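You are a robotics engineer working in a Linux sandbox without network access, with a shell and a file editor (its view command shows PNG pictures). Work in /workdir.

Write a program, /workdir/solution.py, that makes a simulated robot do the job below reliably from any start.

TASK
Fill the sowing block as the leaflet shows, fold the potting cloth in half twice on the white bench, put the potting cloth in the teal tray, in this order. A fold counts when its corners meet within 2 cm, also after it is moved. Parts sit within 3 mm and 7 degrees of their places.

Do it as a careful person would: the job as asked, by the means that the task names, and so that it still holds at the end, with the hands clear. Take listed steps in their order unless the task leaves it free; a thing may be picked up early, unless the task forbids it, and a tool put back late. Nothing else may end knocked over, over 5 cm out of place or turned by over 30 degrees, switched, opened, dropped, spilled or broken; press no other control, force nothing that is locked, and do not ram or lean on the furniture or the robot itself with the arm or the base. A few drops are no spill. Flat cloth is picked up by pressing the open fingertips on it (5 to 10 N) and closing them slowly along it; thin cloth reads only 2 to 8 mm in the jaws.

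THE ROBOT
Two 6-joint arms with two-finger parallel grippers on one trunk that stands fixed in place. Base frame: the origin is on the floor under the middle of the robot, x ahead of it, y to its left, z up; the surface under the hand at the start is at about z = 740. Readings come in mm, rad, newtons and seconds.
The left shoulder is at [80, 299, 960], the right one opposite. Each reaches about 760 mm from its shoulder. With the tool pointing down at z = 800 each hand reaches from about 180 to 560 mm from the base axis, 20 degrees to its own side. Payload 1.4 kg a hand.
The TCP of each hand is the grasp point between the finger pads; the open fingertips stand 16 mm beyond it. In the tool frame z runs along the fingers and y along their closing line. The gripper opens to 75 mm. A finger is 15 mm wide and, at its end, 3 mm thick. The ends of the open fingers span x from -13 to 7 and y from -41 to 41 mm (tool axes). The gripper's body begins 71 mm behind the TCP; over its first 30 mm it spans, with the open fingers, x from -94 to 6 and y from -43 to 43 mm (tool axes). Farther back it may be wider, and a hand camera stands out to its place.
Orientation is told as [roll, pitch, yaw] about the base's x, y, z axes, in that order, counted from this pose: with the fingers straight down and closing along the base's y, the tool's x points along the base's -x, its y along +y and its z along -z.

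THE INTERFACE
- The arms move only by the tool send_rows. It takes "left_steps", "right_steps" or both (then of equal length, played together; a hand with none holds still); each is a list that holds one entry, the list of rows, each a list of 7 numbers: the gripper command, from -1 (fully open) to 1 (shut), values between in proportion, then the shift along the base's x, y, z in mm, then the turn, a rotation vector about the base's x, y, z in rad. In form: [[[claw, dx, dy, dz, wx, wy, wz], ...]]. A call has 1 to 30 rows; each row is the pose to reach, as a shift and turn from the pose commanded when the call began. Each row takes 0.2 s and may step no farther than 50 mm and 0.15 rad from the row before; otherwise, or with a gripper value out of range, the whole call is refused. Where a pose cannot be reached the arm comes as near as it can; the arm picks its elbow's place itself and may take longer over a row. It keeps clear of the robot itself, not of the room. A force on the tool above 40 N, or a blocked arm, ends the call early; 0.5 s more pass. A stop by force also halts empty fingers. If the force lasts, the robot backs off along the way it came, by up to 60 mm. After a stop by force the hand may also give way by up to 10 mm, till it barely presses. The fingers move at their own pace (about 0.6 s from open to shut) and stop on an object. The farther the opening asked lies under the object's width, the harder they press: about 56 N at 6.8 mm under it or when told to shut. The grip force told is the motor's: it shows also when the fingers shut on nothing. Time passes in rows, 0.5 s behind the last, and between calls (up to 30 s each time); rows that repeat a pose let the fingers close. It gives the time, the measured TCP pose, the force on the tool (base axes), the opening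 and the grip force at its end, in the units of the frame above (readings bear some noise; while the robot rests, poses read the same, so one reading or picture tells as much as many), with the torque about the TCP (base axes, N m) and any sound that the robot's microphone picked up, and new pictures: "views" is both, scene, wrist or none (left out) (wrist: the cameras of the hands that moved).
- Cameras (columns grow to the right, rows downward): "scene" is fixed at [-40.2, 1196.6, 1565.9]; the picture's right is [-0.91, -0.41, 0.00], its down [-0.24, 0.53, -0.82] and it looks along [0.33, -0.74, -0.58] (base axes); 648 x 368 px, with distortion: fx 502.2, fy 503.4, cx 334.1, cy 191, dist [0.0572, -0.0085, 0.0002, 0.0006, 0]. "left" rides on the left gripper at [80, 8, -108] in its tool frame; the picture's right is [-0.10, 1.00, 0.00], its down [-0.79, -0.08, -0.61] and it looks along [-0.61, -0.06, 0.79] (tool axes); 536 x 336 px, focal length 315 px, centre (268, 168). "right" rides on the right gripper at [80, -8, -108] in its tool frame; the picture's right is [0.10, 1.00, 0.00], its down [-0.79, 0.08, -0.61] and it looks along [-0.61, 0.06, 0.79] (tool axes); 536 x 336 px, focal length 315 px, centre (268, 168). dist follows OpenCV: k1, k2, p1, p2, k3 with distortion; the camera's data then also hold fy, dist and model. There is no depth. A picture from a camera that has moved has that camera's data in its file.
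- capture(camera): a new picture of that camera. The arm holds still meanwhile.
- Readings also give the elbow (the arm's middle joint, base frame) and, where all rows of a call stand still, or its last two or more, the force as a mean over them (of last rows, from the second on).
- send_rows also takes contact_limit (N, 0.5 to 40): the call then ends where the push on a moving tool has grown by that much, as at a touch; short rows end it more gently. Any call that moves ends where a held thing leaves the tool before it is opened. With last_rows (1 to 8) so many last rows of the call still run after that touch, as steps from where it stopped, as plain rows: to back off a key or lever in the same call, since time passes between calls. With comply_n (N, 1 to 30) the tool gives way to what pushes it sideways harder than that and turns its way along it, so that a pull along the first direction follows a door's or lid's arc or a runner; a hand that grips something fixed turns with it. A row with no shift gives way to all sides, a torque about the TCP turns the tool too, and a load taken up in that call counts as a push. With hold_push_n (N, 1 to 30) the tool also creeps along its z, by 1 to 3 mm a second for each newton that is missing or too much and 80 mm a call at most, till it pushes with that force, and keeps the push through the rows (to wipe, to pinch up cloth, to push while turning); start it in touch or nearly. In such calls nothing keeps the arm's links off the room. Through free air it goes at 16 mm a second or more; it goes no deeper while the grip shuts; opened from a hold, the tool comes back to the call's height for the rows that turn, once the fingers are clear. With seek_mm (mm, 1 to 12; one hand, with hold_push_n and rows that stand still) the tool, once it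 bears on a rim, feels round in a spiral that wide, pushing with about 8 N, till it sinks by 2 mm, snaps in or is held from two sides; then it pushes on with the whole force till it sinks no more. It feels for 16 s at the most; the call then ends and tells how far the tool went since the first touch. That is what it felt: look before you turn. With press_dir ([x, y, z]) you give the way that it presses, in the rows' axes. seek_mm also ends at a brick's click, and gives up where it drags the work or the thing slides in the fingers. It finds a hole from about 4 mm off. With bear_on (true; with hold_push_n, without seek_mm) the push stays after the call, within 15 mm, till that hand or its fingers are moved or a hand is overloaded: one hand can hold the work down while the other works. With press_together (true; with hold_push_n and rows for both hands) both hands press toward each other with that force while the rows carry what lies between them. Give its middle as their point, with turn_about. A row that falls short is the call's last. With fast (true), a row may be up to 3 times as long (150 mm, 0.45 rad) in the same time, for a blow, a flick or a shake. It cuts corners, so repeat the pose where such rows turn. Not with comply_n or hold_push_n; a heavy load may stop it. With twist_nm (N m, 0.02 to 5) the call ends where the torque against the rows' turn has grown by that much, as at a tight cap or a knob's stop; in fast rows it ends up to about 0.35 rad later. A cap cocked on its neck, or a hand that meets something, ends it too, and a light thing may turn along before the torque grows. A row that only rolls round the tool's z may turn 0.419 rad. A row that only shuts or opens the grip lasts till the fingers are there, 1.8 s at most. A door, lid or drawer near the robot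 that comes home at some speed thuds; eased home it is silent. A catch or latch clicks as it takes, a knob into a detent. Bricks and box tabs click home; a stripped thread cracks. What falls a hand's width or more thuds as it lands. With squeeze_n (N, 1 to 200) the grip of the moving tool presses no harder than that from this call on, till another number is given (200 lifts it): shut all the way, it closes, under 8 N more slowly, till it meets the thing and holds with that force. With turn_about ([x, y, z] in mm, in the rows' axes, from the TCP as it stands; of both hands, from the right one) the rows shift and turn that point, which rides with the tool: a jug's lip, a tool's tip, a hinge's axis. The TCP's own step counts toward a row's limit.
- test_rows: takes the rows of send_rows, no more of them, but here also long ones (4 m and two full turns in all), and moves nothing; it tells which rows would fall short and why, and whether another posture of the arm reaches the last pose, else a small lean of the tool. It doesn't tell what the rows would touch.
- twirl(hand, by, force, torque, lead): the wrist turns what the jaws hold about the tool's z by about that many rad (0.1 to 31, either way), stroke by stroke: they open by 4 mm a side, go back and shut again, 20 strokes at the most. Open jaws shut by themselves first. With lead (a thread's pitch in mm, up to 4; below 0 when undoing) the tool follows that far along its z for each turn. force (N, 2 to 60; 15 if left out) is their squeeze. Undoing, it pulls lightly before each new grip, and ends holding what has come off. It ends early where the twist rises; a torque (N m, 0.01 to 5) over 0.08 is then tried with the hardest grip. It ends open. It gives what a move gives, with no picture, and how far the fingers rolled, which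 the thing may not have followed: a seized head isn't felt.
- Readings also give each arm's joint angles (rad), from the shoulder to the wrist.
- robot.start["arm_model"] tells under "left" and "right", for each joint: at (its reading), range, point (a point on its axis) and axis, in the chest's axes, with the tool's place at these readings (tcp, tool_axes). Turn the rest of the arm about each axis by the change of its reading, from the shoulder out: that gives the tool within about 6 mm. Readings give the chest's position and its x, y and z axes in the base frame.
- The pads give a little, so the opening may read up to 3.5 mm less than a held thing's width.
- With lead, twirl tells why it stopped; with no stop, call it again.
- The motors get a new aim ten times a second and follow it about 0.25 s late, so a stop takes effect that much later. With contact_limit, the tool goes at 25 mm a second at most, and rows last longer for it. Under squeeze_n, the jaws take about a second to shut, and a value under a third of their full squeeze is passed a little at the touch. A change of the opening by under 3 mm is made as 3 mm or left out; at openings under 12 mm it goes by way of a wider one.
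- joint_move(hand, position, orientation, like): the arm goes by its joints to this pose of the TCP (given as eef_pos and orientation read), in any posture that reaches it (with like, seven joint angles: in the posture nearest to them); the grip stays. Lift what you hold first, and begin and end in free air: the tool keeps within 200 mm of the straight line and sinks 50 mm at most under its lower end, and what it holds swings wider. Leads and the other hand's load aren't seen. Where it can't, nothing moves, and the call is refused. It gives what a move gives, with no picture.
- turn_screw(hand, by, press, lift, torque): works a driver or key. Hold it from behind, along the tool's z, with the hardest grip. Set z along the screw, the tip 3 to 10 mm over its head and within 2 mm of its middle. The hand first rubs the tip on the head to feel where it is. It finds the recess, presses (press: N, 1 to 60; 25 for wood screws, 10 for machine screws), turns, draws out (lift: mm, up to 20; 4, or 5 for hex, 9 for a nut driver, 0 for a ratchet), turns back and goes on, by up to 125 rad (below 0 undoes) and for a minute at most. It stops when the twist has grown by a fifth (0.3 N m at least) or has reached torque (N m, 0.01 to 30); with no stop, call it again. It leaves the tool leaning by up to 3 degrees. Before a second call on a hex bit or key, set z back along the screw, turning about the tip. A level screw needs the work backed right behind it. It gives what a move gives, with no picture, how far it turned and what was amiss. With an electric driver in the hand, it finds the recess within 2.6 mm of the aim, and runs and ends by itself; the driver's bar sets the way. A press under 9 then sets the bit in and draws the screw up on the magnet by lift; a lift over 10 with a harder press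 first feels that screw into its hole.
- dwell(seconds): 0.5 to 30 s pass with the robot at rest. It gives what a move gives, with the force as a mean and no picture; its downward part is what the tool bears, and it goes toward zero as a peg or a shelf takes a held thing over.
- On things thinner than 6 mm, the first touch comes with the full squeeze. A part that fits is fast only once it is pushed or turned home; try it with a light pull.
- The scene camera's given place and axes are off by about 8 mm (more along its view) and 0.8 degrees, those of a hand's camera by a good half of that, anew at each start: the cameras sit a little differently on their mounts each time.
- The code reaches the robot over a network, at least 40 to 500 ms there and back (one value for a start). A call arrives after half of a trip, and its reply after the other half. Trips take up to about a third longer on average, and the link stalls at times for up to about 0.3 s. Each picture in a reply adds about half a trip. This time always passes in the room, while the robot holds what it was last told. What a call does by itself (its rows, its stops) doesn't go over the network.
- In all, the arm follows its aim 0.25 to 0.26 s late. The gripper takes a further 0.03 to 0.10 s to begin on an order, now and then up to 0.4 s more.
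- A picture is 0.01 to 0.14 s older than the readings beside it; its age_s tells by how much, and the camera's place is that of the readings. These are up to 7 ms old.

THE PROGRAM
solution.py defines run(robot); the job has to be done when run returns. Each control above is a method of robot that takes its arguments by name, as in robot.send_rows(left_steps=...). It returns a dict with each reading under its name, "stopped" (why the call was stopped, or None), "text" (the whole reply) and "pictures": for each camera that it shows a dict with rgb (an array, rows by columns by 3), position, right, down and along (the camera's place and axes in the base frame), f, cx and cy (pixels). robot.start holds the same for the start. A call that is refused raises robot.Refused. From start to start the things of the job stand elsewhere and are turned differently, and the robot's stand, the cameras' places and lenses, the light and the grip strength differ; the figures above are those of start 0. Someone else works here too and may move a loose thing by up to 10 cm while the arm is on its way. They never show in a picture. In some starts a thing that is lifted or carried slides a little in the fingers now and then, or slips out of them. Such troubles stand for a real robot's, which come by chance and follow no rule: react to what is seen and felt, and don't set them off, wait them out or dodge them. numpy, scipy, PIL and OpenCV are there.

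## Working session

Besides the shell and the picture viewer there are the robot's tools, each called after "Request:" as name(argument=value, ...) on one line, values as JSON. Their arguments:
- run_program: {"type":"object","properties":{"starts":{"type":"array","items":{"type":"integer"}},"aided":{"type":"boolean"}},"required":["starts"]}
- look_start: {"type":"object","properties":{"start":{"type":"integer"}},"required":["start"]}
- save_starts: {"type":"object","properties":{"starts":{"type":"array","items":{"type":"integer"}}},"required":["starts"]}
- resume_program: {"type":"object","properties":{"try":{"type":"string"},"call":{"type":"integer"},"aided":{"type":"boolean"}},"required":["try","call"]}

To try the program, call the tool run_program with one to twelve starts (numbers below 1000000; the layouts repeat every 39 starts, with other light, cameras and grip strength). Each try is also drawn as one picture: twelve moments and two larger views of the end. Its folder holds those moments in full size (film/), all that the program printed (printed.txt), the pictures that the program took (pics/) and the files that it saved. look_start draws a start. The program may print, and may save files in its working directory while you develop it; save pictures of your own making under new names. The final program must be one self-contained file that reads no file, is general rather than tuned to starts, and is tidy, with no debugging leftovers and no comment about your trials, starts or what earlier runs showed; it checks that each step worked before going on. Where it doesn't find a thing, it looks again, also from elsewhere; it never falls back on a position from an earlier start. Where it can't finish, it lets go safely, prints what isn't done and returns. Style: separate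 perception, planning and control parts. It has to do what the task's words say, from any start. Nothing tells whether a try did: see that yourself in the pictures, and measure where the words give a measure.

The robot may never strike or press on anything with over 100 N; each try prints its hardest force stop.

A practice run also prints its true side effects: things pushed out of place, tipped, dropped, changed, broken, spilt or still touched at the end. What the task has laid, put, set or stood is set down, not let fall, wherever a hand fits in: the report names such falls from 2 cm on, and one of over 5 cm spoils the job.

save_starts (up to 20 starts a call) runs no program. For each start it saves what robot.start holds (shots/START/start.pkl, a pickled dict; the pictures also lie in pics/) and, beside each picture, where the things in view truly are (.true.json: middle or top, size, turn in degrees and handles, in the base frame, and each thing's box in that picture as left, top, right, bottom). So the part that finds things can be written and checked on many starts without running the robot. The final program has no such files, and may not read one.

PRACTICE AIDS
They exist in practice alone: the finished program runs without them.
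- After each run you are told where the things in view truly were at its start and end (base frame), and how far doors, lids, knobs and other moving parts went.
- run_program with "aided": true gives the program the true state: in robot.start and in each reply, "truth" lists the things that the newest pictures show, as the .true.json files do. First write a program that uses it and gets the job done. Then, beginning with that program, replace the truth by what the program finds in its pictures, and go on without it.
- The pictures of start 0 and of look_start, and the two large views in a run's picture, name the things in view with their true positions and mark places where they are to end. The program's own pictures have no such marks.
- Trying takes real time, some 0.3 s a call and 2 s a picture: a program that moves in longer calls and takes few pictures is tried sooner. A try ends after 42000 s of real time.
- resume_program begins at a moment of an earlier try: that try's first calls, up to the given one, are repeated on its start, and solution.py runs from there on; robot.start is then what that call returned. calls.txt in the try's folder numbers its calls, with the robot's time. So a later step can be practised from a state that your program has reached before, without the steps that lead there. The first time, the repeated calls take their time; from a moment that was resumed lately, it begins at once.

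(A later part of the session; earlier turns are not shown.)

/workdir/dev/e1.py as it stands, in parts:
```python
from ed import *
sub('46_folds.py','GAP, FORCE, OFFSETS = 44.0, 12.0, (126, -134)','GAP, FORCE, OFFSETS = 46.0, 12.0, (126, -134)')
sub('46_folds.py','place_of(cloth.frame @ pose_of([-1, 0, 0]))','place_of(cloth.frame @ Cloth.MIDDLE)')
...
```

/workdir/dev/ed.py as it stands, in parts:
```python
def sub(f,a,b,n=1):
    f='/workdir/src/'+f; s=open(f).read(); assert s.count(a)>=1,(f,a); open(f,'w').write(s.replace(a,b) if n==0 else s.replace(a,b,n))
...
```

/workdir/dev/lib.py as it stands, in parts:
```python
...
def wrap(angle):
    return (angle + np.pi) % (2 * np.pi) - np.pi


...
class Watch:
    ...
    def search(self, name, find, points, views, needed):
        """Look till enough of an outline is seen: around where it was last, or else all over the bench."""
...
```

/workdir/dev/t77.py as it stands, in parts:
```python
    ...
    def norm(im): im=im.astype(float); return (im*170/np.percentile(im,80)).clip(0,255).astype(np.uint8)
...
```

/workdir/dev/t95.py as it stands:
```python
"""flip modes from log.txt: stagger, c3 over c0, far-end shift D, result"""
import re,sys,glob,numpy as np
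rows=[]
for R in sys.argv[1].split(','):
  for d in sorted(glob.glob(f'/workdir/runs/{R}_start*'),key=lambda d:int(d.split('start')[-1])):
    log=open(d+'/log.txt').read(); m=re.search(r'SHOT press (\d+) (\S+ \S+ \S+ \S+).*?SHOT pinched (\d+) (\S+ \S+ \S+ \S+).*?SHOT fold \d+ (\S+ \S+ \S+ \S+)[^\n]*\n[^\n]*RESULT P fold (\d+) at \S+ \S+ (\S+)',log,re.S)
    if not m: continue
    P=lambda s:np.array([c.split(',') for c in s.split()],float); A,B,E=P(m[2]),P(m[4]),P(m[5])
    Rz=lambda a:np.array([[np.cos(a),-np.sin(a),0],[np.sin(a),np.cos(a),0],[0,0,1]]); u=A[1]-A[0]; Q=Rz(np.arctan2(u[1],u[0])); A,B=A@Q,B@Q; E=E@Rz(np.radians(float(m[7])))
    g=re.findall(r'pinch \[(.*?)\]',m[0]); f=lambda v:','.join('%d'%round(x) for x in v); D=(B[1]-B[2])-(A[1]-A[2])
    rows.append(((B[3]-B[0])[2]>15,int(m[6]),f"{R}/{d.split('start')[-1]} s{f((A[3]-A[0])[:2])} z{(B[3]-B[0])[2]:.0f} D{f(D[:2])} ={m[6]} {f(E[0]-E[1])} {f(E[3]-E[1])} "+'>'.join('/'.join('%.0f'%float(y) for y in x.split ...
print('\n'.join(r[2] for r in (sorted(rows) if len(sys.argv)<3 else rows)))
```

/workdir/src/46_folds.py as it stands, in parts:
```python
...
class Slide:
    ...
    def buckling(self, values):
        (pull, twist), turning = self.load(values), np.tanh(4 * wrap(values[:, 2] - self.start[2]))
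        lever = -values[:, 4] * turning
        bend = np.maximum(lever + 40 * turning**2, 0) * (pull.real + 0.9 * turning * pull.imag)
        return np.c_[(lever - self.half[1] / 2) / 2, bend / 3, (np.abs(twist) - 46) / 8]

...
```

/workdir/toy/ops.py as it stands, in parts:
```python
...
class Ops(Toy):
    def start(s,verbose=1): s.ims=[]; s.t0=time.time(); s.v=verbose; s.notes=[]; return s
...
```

```bash
cd /workdir/runs && for d in 060_start2 061_start2 063_start2 065_start2 066_start2 067_start2 068_start0 082_start2; do f=$(ls -d ${d%%_*}_start* | head -1); echo "== $f: $(grep -c 'squeeze_n' $f/solution.py)"; sed -n '/^class Press/,/def ease/p' $f/solution.py | grep -n "squeeze_n\|SQUEEZE\|def " | cut -c1-150; done; cd ../dev; python3 t95.py 060,061,063 | cut -c1-80
```

```text
== 060_start11: 2
6:    def __init__(self, body, tools, force):
12:    def onto(cls, body, tools, force):
21:    def bear(self, force, gaps=None, rest=0):
25:    def slide(self, arm, tools, gap=None):
33:    def close(self, courses, gaps):
41:            done = self.body.play({arm: way + arm.bearing(way, self.force) for arm, way in ways.items()}, gaps, 3, True, squeeze_n=200)
47:    def pinch(self, courses=None):
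61:    def ease(self):
== 061_start11: 2
4:    def __init__(self, body, tools, force):
10:    def onto(cls, body, tools, force):
19:    def bear(self, force, gaps=None, rest=0):
23:    def slide(self, arm, tools, gap=None):
31:    def close(self, courses, gaps):
39:            done = self.body.play({arm: way + arm.bearing(way, self.force) for arm, way in ways.items()}, gaps, 3, True, squeeze_n=200)
45:    def pinch(self, courses=None, most=6.3):
62:    def ease(self):
== 063_start11: 4
4:    NARROW, SQUEEZE = 18.0, 7.0
6:    def __init__(self, body, tools, force):
12:    def onto(cls, body, tools, force):
21:    def bear(self, force, gaps=None, rest=0):
25:    def slide(self, arm, tools, gap=None):
33:    def gather(self, courses):
42:            if self.body.play(commands, dict.fromkeys(courses, self.NARROW), 1, True, squeeze_n=200):
48:    def pinch(self, courses=None):
58:            if self.body.play({arm: arm.wanted[None] for arm in self.joints}, dict.fromkeys(self.joints, 0.0), 3, True, squeeze_n=self.SQUEEZE):
62:    def ease(self):
== 065_start11: 3
4:    NARROW, SQUEEZE, JAMMED = 18.0, 7.0, 6.3
6:    def __init__(self, body, tools, force):
12:    def onto(cls, body, tools, force):
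21:    def bear(self, force, gaps=None, rest=0):
25:    def slide(self, arm, tools, gap=None):
33:    def close(self, courses, gaps):
41:            done = self.body.play({arm: way + arm.bearing(way, self.force) for arm, way in ways.items()}, gaps, 3, True, squeeze_n=200)
47:    def pinch_up(self, courses=None):
56:            if self.body.play({arm: arm.wanted[None] for arm in self.joints}, dict.fromkeys(self.joints, 0.0), 3, True, squeeze_n=self.SQUEEZE):
60:    def pinch(self, arm, course):
71:    def ease(self):
== 066_start11: 3
4:    NARROW, SQUEEZE, JAMMED = 18.0, 7.0, 6.3
6:    def __init__(self, body, tools, force):
12:    def onto(cls, body, tools, force):
21:    def bear(self, force, gaps=None, rest=0):
25:    def slide(self, arm, tools, gap=None):
33:    def close(self, courses, gaps):
41:            done = self.body.play({arm: way + arm.bearing(way, self.force) for arm, way in ways.items()}, gaps, 3, True, squeeze_n=200)
47:    def pinch_up(self, courses=None):
56:            if self.body.play({arm: arm.wanted[None] for arm in self.joints}, dict.fromkeys(self.joints, 0.0), 3, True, squeeze_n=self.SQUEEZE):
60:    def pinch(self, courses):
72:    def ease(self):
== 067_start11: 4
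4:    NARROW, SQUEEZE, JAMMED = 18.0, 7.0, 6.3
6:    def __init__(self, body, tools, force):
12:    def onto(cls, body, tools, force):
21:    def bear(self, force, gaps=None, rest=0):
25:    def slide(self, arm, tools, gap=None):
33:    def close(self, courses, gaps):
41:            done = self.body.play({arm: way + arm.bearing(way, self.force) for arm, way in ways.items()}, gaps, 3, True, squeeze_n=200)
47:    def pinch_up(self, courses=None):
56:            if self.body.play({arm: arm.wanted[None] for arm in self.joints}, dict.fromkeys(self.joints, 0.0), 3, True, squeeze_n=self.SQUEEZE):
60:    def pinch(self, courses):
72:    def ease(self):
== 068_start0: 4
4:    NARROW, SQUEEZE, JAMMED = 18.0, 7.0, 6.3
6:    def __init__(self, body, tools, force):
12:    def onto(cls, body, tools, force):
21:    def bear(self, force, gaps=None, rest=0):
25:    def slide(self, arm, tools, gap=None):
33:    def close(self, courses, gaps):
41:            done = self.body.play({arm: way + arm.bearing(way, self.force) for arm, way in ways.items()}, gaps, 3, True, squeeze_n=200)
47:    def pinch_up(self):
56:            if self.body.play({arm: arm.wanted[None] for arm in self.joints}, dict.fromkeys(self.joints, 0.0), 3, True, squeeze_n=self.SQUEEZE):
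60:    def pinch(self, courses):
72:    def ease(self):
== 082_start11: 4
4:    NARROW, SQUEEZE, JAMMED = 18.0, 7.0, 6.3
6:    def __init__(self, body, tools, force):
12:    def onto(cls, body, tools, force):
21:    def bear(self, force, gaps=None, rest=0):
25:    def slide(self, arm, tools, gap=None):
33:    def close(self, courses, gaps):
41:            done = self.body.play({arm: way + arm.bearing(way, self.force) for arm, way in ways.items()}, gaps, 3, True, squeeze_n=200)
47:    def pinch_up(self):
56:            if self.body.play({arm: arm.wanted[None] for arm in self.joints}, dict.fromkeys(self.joints, 0.0), 3, True, squeeze_n=self.SQUEEZE):
60:    def pinch(self, courses):
72:    def ease(self):
061/2 s5,-6 z4 D0,2 =12 0,2,11 3,-3,11 4/3
060/11 s5,-6 z3 D0,1 =13 0,6,11 6,0,12 5/9>5/11>5/11
060/12 s6,-3 z5 D3,-3 =14 -1,8,12 1,2,12 6/4
061/12 s6,-3 z5 D5,-4 =14 -1,9,11 1,4,11 6/4
063/2 s5,-4 z5 D-1,1 =14 -1,1,11 4,-3,13 6/10
060/13 s6,-5 z6 D0,0 =15 6,1,12 7,-4,12 8/4>4/4
060/16 s5,-6 z5 D-1,0 =15 1,-4,13 3,-7,13 9/4>8/4>4/4
060/23 s5,-6 z2 D2,-1 =15 6,1,12 9,-3,12 6/10>5/9>5/9
061/11 s5,-4 z2 D0,1 =15 3,3,14 5,0,13 5/4
060/250 s8,-4 z9 D3,-2 =17 -3,8,15 0,5,15 10/3>8/3>8/3
061/133 s6,-4 z4 D1,1 =17 7,5,15 8,-1,10 8/4>4/4
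061/250 s6,-5 z7 D0,1 =17 10,1,14 9,-3,11 7/5>4/5
063/23 s6,-2 z6 D1,-1 =20 2,5,19 0,2,12 12/11
060/133 s6,-5 z10 D3,-4 =22 -8,13,15 -6,7,16 8/4>10/4>8/4
061/94 s6,-4 z6 D16,-14 =27 -17,15,14 -1,17,14 4/4
063/11 s6,-3 z8 D8,-12 =27 -14,18,15 -3,14,12 6/5
060/172 s6,-5 z6 D14,-14 =28 -15,20,13 -2,12,10 7/9>6/11>6/3
061/13 s5,-4 z7 D17,-14 =28 -12,16,11 -2,7,18 4/3
061/211 s5,-5 z5 D15,-16 =32 -17,22,15 -2,13,14 6/4
063/94 s7,-3 z6 D21,-18 =32 -22,12,19 -1,12,16 5/6
063/12 s5,-4 z8 D16,-20 =38 -24,24,17 -6,16,15 6/3
060/55 s8,-3 z34 D3,-4 =11 1,2,11 6,4,7 3/4
063/55 s7,-4 z21 D0,1 =12 -1,6,9 5,3,8 14/4
063/211 s9,-2 z30 D0,0 =13 3,2,13 8,-2,6 12/14
060/211 s8,-3 z32 D4,-2 =14 -2,6,13 6,1,8 6/11>6/4
063/13 s7,-2 z21 D-1,0 =14 -5,6,11 4,0,9 12/4
063/250 s8,-1 z30 D1,0 =14 5,2,13 9,1,7 4/3
060/2 s7,-5 z31 D-1,1 =15 9,-2,12 11,-6,9 10/5>3/5
063/172 s7,-4 z18 D1,0 =16 -2,10,13 5,4,8 14/14
063/16 s7,-3 z28 D0,1 =17 -4,-4,15 8,-2,5 12/6
061/172 s7,-3 z33 D2,-3 =19 -6,11,14 7,1,5 10/5>10/5>10/5
061/16 s9,-5 z30 D0,1 =20 13,-4,15 13,-7,4 4/8>4/5
061/23 s18,14 z18 D14,-13 =21 2,0,14 9,10,17 3/8>2/6>2/5
063/133 s7,-4 z17 D2,1 =36 -27,19,15 -15,11,12 12/3
061/55 s7,2 z34 D23,-25 =51 7,-14,18 22,8,4 3/5
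060/94 s20,18 z16 D6,-6 =173 -75,-133,10 29,6,15 3/3
```

```bash
cd /workdir/dev && cp -r ../src src_100 && cat ed.py u10.py && PYTHONPATH=. python3 - <<'E'
from ed import *
sub('46_folds.py','''        return np.c_[(lever - self.half[1] / 2) / 2, bend / 3, (np.abs(twist) - 46) / 8]''','''        push = -values[:, 4] * pull.imag
        return np.c_[(lever - self.half[1] / 2) / 2, bend / 3, (push - 8) / 3, (np.abs(twist) - 46) / 8]''')
E
(python3 u10.py 0 > /tmp/a0.txt 2>&1 &) ; python3 u10.py 1 > /tmp/a1.txt 2>&1; sleep 20; cat /tmp/a0.txt /tmp/a1.txt
```

```text
def sub(f,a,b,n=1):
    f='/workdir/src/'+f; s=open(f).read(); assert s.count(a)>=1,(f,a); open(f,'w').write(s.replace(a,b) if n==0 else s.replace(a,b,n))
def between(f,a,b,new):
    """replace from the start of a up to (not including) b; b None = end"""
    f='/workdir/src/'+f; s=open(f).read(); i=s.index(a); j=len(s) if b is None else s.index(b,i+1); open(f,'w').write(s[:i]+new+s[j:])
from u8 import *
for n in sorted(D)[int(sys.argv[1])::2]:
  d=D[n]; site=Site(d['edge'],d['block'],d['tray'])
  for dy in (-12,0,12):
    c=Trace(Cloth.STRIP,shifted(d['strip'],[0,dy,0]),np.zeros(20)); goal=d['goal']; leeway=[12,12,5*DEG]; place=place_of(c.frame)
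    roomy = site.roomy_place(place, np.linalg.norm(c.outline.half) + 30)
    for k,(aim, slack) in enumerate(((goal, leeway),(goal,[40,60,leeway[2]]), ([*roomy, goal[2]], [40, 40, leeway[2]]), ([*roomy, place[2]], leeway))):
        s, strain = best_slide(site, rigs, c, np.array(aim), np.array(slack))
        if strain < 1.7: break
    v=s.values
    if k or s.rig is rigs[0] or strain>1.45 or v[2]<80*DEG or s.load(v[None])[1][0]>50: print(n,'from',I(s.start[:2]),'goal',I(d['goal'][:2]),'aim',k,'LR'[rigs.index(s.rig)],round(strain,1),I(v[:6]/[1,1,DEG,1,1,DEG]),'tw',I(25*s.dislikes(v[None])[0,0]),'dir',I((heading(v[:2]-s.start[:2])-v[2]/2)/DEG))
0 from 379 -40 goal 478 -132 aim 2 L 0.2 332 -84 88 0 132 -90 tw 33 dir -180
0 from 379 -28 goal 478 -132 aim 2 L 0.2 334 -77 88 0 132 -90 tw 31 dir -176
0 from 379 -16 goal 478 -132 aim 2 L 0.2 336 -70 88 0 132 -91 tw 29 dir -172
6 from 379 -34 goal 486 -129 aim 1 L 0.4 344 -88 90 -14 102 -40 tw 46 dir -168
6 from 379 -22 goal 486 -129 aim 1 L 1.6 425 -112 86 -28 15 -160 tw 59 dir -106
6 from 379 -10 goal 486 -129 aim 1 L 1.1 428 -108 84 -29 15 -378 tw 55 dir -105
18 from 383 -73 goal 452 -126 aim 0 R 1.4 454 -124 94 -40 -81 0 tw 57 dir -82
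18 from 383 -61 goal 452 -126 aim 0 R 1.2 453 -137 95 -40 14 0 tw 55 dir -94
18 from 383 -49 goal 452 -126 aim 0 R 0.8 453 -135 94 -40 14 0 tw 52 dir -98
20 from 377 -17 goal 491 -70 aim 1 R 1.2 468 -21 89 -36 -81 -5 tw 36 dir -47
20 from 377 -5 goal 491 -70 aim 1 R 0.3 488 -12 89 -29 -81 -16 tw 28 dir -48
24 from 379 -27 goal 495 -91 aim 1 R 1.6 460 -50 82 -40 -81 0 tw 39 dir -56
24 from 379 -15 goal 495 -91 aim 1 R 1.2 468 -57 84 -39 -81 0 tw 37 dir -67
24 from 379 -3 goal 495 -91 aim 1 R 0.8 473 -64 85 -39 -76 0 tw 38 dir -75
26 from 391 14 goal 505 -67 aim 3 L 0.0 440 35 -1 40 22 10 tw 3 dir 24
26 from 391 26 goal 505 -67 aim 1 R 1.3 521 17 89 -23 -80 -26 tw 23 dir -48
26 from 391 38 goal 505 -67 aim 1 R 0.8 535 27 88 -7 -81 -416 tw 25 dir -49
28 from 379 33 goal 490 -62 aim 1 R 0.7 468 28 91 -30 -81 -14 tw 42 dir -49
28 from 379 45 goal 490 -62 aim 1 L 0.8 469 40 91 -1 -81 -98 tw 52 dir -49
28 from 379 57 goal 490 -62 aim 1 R 0.9 439 -39 89 -40 14 0 tw 49 dir -103
30 from 360 -48 goal 457 -88 aim 0 R 1.5 455 -76 89 -39 -81 0 tw 34 dir -61
1 from 379 -113 goal 448 -141 aim 0 R 0.8 449 -138 91 -40 -81 0 tw 52 dir -65
1 from 379 -101 goal 448 -141 aim 0 R 1.0 450 -140 91 -40 -81 0 tw 54 dir -74
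1 from 379 -89 goal 448 -141 aim 0 R 1.1 450 -140 91 -40 -81 0 tw 55 dir -81
9 from 380 -26 goal 487 -79 aim 1 R 1.5 480 -52 84 -37 -81 -3 tw 29 dir -56
9 from 380 -14 goal 487 -79 aim 0 R 1.6 486 -69 88 -39 -60 0 tw 36 dir -71
15 from 383 -70 goal 449 -129 aim 0 R 1.4 449 -123 90 -40 -81 0 tw 58 dir -84
15 from 383 -58 goal 449 -129 aim 0 R 1.2 449 -135 92 -40 14 0 tw 56 dir -96
15 from 383 -46 goal 449 -129 aim 0 R 0.6 450 -137 92 -40 14 0 tw 51 dir -100
21 from 380 -7 goal 489 -72 aim 1 R 0.3 499 -14 90 -28 -81 -17 tw 25 dir -48
21 from 380 5 goal 489 -72 aim 1 R 0.2 502 -23 89 -29 -80 -16 tw 27 dir -58
21 from 380 17 goal 489 -72 aim 0 R 1.5 492 -60 91 -39 -35 0 tw 39 dir -80
27 from 380 23 goal 488 -66 aim 2 R 1.7 447 18 88 -39 -81 -1 tw 50 dir -48
27 from 380 35 goal 488 -66 aim 1 R 1.1 484 9 85 -35 -81 -6 tw 30 dir -57
27 from 380 47 goal 488 -66 aim 1 R 0.4 497 0 88 -31 -81 -13 tw 30 dir -66
```

```bash
cd /workdir/dev && cat > u13.py <<'E'
"""beam stresses of logged strip slides"""
import re,sys,glob,os,numpy as np
DEG=np.pi/180; wrap=lambda a:(a+np.pi)%(2*np.pi)-np.pi
X,Y=np.meshgrid((np.arange(12)-5.5)/6*84,(np.arange(36)-17.5)/18*162); P=X+1j*Y
def stress(start,v):
    turn=wrap((v[2]-start[2])*DEG); way=(v[:2]-start[:2])@[1,1j]*np.exp(-1j*(start[2]*DEG+turn/2))/np.sinc(turn/2/np.pi)
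    V=way+1j*turn*P; f=-V/np.abs(V)*9/12; out=[]
    for sg in(1,-1):
        y0=v[4]+sg*0; m=np.clip(sg*(Y-y0)/9+.5,0,1); N=sg*(f.imag*m).sum(); M=sg*((np.conj(P-1j*y0)*f).imag*m).sum(); S=(f.real*m).sum()
        out+=[-N-6*M/168,-N+6*M/168]
    F=-f.sum(); T=-(np.conj(P-v[3]-1j*v[4])*f).imag.sum()
    return out,np.angle(way)/DEG,abs(F),T/78
if __name__=='__main__':
  rows=[]
  for r in sys.argv[1:]:
   for d in sorted(glob.glob(f'/workdir/runs/{r}_start*')):
    s=int(d.split('start')[1]); last=None; sl=None; kind=None
    def add(dl,mis):
        o,di,F,T=stress(last[0],sl[3]); I=lambda a:' '.join('%d'%x for x in np.ravel(a))
        if abs(sl[3][2]-last[0][2])>20 or dl<-2: rows.append((max(o[0],o[2]),f'{r}_{s} L{s%39} {"LR"[sl[0]]} sp {I(sl[3][3:6])} dir {I(di)} open {I(o[::2])} tube {I(o[1::2])} F {I([F,T])} dl {dl:.0f} {mis}'))
    for l in open(d+'/log.txt'):
        m=re.search(r'SHOT (\w+) \d+ ((?:\S+ ){4})top (\d+)',l)
        if m: C=np.array([[float(x) for x in c.split(',')] for c in m.group(2).split()])
        m=re.search(r'\] slide (\d) ([\d.]+) \[(.*?)\] \[(.*?)\]',l)
        if m: sl=(int(m.group(1)),float(m.group(2)),np.array(m.group(3).split(),float),np.array(m.group(4).split(),float))
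        if 'FAILED' in l and sl and kind=='S': add(-99,'')
        m=re.search(r'RESULT (\w) (\w+) (\d+) at (\S+) (\S+) (\S+)',l)
        if m:
            at=np.array(m.groups()[3:],float); L=np.linalg.norm(C[0]-C[1]); kind=m[1]
            if m.group(1)=='S' and m.group(2)=='slid': add(L-last[1],f'{last[2]}>{m[3]}')
            last=(at,L,m.group(3)); sl=None
  seen=set()
  for r in sorted(rows):
    k=(r[1].split()[1],int(r[0]/15),float(r[1].split('dl ')[1].split()[0])<-2)
    if k not in seen or k[2]: print(r[1])
    seen.add(k)
E
python3 u13.py 066 067 068 082 084 095 096 100
```

```text
100_156 L0 L sp 0 132 -90 dir 179 open 27 -607 tube -27 606 F 87 227 dl 1 7>6
095_84 L6 L sp 16 126 -100 dir 158 open 40 -771 tube -35 701 F 75 270 dl -1 7>7
100_171 L15 R sp -40 93 0 dir -100 open 80 -596 tube -132 889 F 174 216 dl -99 
100_174 L18 R sp -40 93 0 dir -101 open 82 -624 tube -132 902 F 165 228 dl -99 
066_250 L16 R sp -39 93 0 dir -114 open 86 -566 tube -129 824 F 157 213 dl 1 7>7
100_162 L6 L sp -22 97 -154 dir -135 open 87 -564 tube -113 746 F 126 241 dl -99 
068_18 L18 R sp -39 75 0 dir -99 open 126 -592 tube -194 860 F 168 234 dl -4 7>11
096_135 L18 R sp 54 93 0 dir 115 open 129 -783 tube -83 505 F 170 157 dl 0 10>10
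066_2 L2 R sp -20 -98 -27 dir -29 open 139 -81 tube -342 105 F 183 90 dl -2 7>7
095_82 L4 R sp -25 -88 -18 dir -54 open 195 -88 tube -528 142 F 216 109 dl -1 8>8
066_12 L12 R sp -20 -98 -29 dir -39 open 201 -76 tube -457 108 F 188 114 dl 1 7>7
095_88 L10 R sp -39 -34 0 dir -66 open 210 -226 tube -521 359 F 232 125 dl -0 8>8
096_127 L10 R sp -39 -38 0 dir -65 open 231 -218 tube -540 342 F 227 130 dl 0 7>7
082_12 L12 R sp -28 -89 -18 dir -59 open 231 -82 tube -580 140 F 219 112 dl -0 6>6
096_126 L9 R sp -39 16 -1 dir -122 open 241 151 tube -423 179 F 292 -3 dl 26 5>7
095_85 L7 R sp -25 -92 -21 dir -48 open 249 -85 tube -541 128 F 196 126 dl -1 5>6
095_74 L35 R sp -26 -90 -19 dir -55 open 253 -85 tube -577 136 F 207 126 dl 0 7>6
082_23 L23 R sp -35 -59 -6 dir -60 open 255 -162 tube -572 250 F 217 131 dl 13 6>8
066_11 L11 R sp -39 -38 0 dir -65 open 256 -224 tube -557 343 F 220 143 dl -0 7>7
100_177 L21 R sp -39 -27 0 dir -73 open 260 -241 tube -554 392 F 227 149 dl 1 6>6
068_19 L19 R sp -27 -95 -19 dir -47 open 263 -80 tube -542 119 F 189 125 dl -1 6>7
095_68 L29 R sp -29 -81 -16 dir -57 open 265 -105 tube -588 166 F 209 130 dl -0 8>9
067_13 L13 R sp -27 -93 -18 dir -52 open 268 -81 tube -574 126 F 199 127 dl -1 6>7
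096_155 L38 R sp -38 -55 -3 dir -66 open 273 -166 tube -599 267 F 222 130 dl -1 7>7
066_13 L13 R sp -33 -94 -9 dir -48 open 273 -82 tube -556 122 F 190 117 dl -1 8>7
084_70 L31 R sp -26 -89 -20 dir -54 open 276 -89 tube -586 139 F 200 136 dl -1 9>8
096_144 L27 R sp -39 -4 0 dir -125 open 280 251 tube -506 39 F 311 -26 dl 6 6>7
082_2 L2 R sp -31 -73 -13 dir -61 open 283 -122 tube -611 196 F 214 138 dl -1 7>6
066_23 L23 R sp -25 -95 -22 dir -59 open 284 -72 tube -619 121 F 207 135 dl -2 9>8
095_73 L34 R sp -39 -34 0 dir -81 open 285 -189 tube -596 349 F 237 136 dl 0 7>7
068_8 L8 R sp -33 -76 -10 dir -56 open 286 -120 tube -595 184 F 204 134 dl 0 7>7
096_141 L24 R sp -35 2 6 dir -129 open 279 287 tube -484 5 F 311 -25 dl 5 6>5
096_119 L2 R sp -34 -63 -7 dir -57 open 291 -158 tube -589 234 F 204 147 dl -0 7>7
084_61 L22 R sp -39 -53 0 dir -70 open 293 -168 tube -618 275 F 222 135 dl -1 6>7
095_77 L38 R sp -39 -62 0 dir -69 open 294 -141 tube -632 238 F 224 126 dl 0 24>24
068_3 L3 R sp -27 -95 -19 dir -51 open 300 -78 tube -594 120 F 190 138 dl -1 7>7
096_151 L34 R sp -39 -45 0 dir -81 open 301 -161 tube -631 302 F 237 132 dl -1 7>6
067_2 L2 R sp -39 -41 -1 dir -66 open 302 -219 tube -594 331 F 211 158 dl 0 9>9
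082_11 L11 R sp -39 -48 0 dir -63 open 305 -199 tube -601 299 F 209 153 dl -0 7>8
100_182 L26 R sp -26 -81 -21 dir -47 open 315 -117 tube -577 165 F 183 159 dl -1 9>8
095_75 L36 R sp -39 -50 0 dir -85 open 315 -135 tube -657 278 F 242 127 dl -0 7>8
095_41 L2 R sp -32 -77 -12 dir -62 open 321 -114 tube -641 181 F 206 146 dl -0 6>7
084_71 L32 R sp -30 -94 -13 dir -59 open 323 -76 tube -645 125 F 200 138 dl -0 6>7
084_72 L33 R sp -36 -77 -5 dir -60 open 327 -117 tube -637 181 F 201 140 dl -0 6>6
068_20 L20 R sp -36 -1 5 dir -133 open 305 335 tube -504 -66 F 315 -34 dl 3 19>19
100_165 L9 R sp -39 -79 -1 dir -63 open 340 -108 tube -663 175 F 205 133 dl 0 6>6
068_21 L21 R sp -31 -72 -12 dir -66 open 342 -124 tube -665 201 F 208 160 dl 0 7>7
067_250 L16 R sp -39 -59 0 dir -87 open 356 -112 tube -708 242 F 241 134 dl -0 9>9
082_133 L16 R sp -39 -68 0 dir -83 open 361 -103 tube -723 212 F 236 133 dl -0 7>6
066_211 L16 R sp -39 -62 0 dir -88 open 377 -107 tube -730 232 F 239 140 dl -2 8>8
068_17 L17 R sp -36 -84 -6 dir -57 open 380 -104 tube -668 157 F 185 156 dl 0 7>7
068_9 L9 R sp -39 1 0 dir -141 open 341 384 tube -507 -143 F 317 -43 dl 5 7>7
084_65 L26 L sp 0 -129 -86 dir -21 open 387 -27 tube -508 34 F 126 172 dl -7 6>6
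067_211 L16 R sp -39 -70 0 dir -85 open 397 -100 tube -755 206 F 232 146 dl -1 7>7
095_76 L37 R sp -29 -94 -16 dir -66 open 403 -74 tube -728 126 F 197 169 dl -1 7>7
082_94 L16 R sp -39 -68 0 dir -86 open 407 -107 tube -757 214 F 228 152 dl -1 7>7
096_143 L26 L sp 0 -81 -86 dir -20 open 412 -137 tube -523 157 F 135 220 dl -5 6>7
068_15 L15 R sp -39 -72 0 dir -81 open 420 -111 tube -760 201 F 217 160 dl -1 9>10
067_16 L16 R sp -39 -67 0 dir -89 open 423 -103 tube -773 216 F 231 156 dl -0 8>7
095_66 L27 R sp -39 1 0 dir -148 open 365 439 tube -508 -244 F 320 -50 dl 6 9>9
068_5 L5 R sp -39 -56 0 dir -66 open 442 -185 tube -704 267 F 179 201 dl -0 8>7
096_135 L18 R sp -39 -7 0 dir -93 open 444 -377 tube -603 522 F 151 273 dl 0 6>10
084_63 L24 R sp -38 3 -1 dir -149 open 363 445 tube -499 -250 F 320 -50 dl 5 7>8
068_0 L0 R sp -39 7 0 dir -151 open 363 454 tube -482 -261 F 318 -54 dl 2 8>7
100_180 L24 R sp -39 -81 0 dir -62 open 457 -113 tube -734 169 F 176 181 dl -1 7>6
084_67 L28 R sp -36 5 5 dir -150 open 352 463 tube -486 -270 F 320 -56 dl 8 8>8
067_12 L12 R sp -22 -98 -27 dir -29 open 474 -87 tube -617 106 F 127 208 dl -5 6>7
100_183 L27 R sp -35 -81 -7 dir -48 open 489 -125 tube -699 165 F 147 209 dl -1 9>8
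100_145 L28 R sp -35 -81 -7 dir -59 open 501 -118 tube -749 168 F 160 209 dl -2 9>9
084_64 L25 R sp -39 -74 0 dir -80 open 561 -125 tube -842 197 F 177 221 dl -0 7>7
068_18 L18 R sp -39 -90 0 dir -31 open 668 -114 tube -770 131 F 89 272 dl -13 11>10
100_157 L1 R sp -40 -81 0 dir -47 open 677 -137 tube -815 165 F 98 279 dl -4 6>5
068_1 L1 R sp -39 -93 0 dir -74 open 715 -92 tube -928 130 F 128 272 dl -3 6>6
068_20 L20 R sp -4 -116 66 dir -8 open 720 -55 tube -748 58 F 70 283 dl -8 21>19
095_66 L27 L sp 16 -127 -82 dir 23 open 765 -38 tube -686 33 F 79 264 dl -25 9>9
084_67 L28 L sp 15 -130 -87 dir 16 open 778 -32 tube -726 29 F 69 276 dl -27 8>8
084_63 L24 L sp 15 -130 -87 dir 18 open 783 -33 tube -723 29 F 70 275 dl -23 7>7
068_0 L0 R sp -5 -113 60 dir -7 open 783 -62 tube -803 65 F 58 306 dl -13 7>8
096_141 L24 L sp 15 -80 -87 dir 26 open 787 -163 tube -716 149 F 72 317 dl -11 5>6
096_144 L27 L sp 32 -81 -34 dir 33 open 790 -162 tube -696 142 F 82 298 dl -9 7>6
096_126 L9 L sp 29 -81 -40 dir 33 open 804 -162 tube -716 144 F 76 308 dl -52 5>5
068_9 L9 R sp 4 -114 62 dir 18 open 822 -64 tube -771 59 F 62 306 dl -11 7>7
084_69 L30 R sp 54 -57 0 dir 69 open 832 -266 tube -680 215 F 104 287 dl -99 
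```

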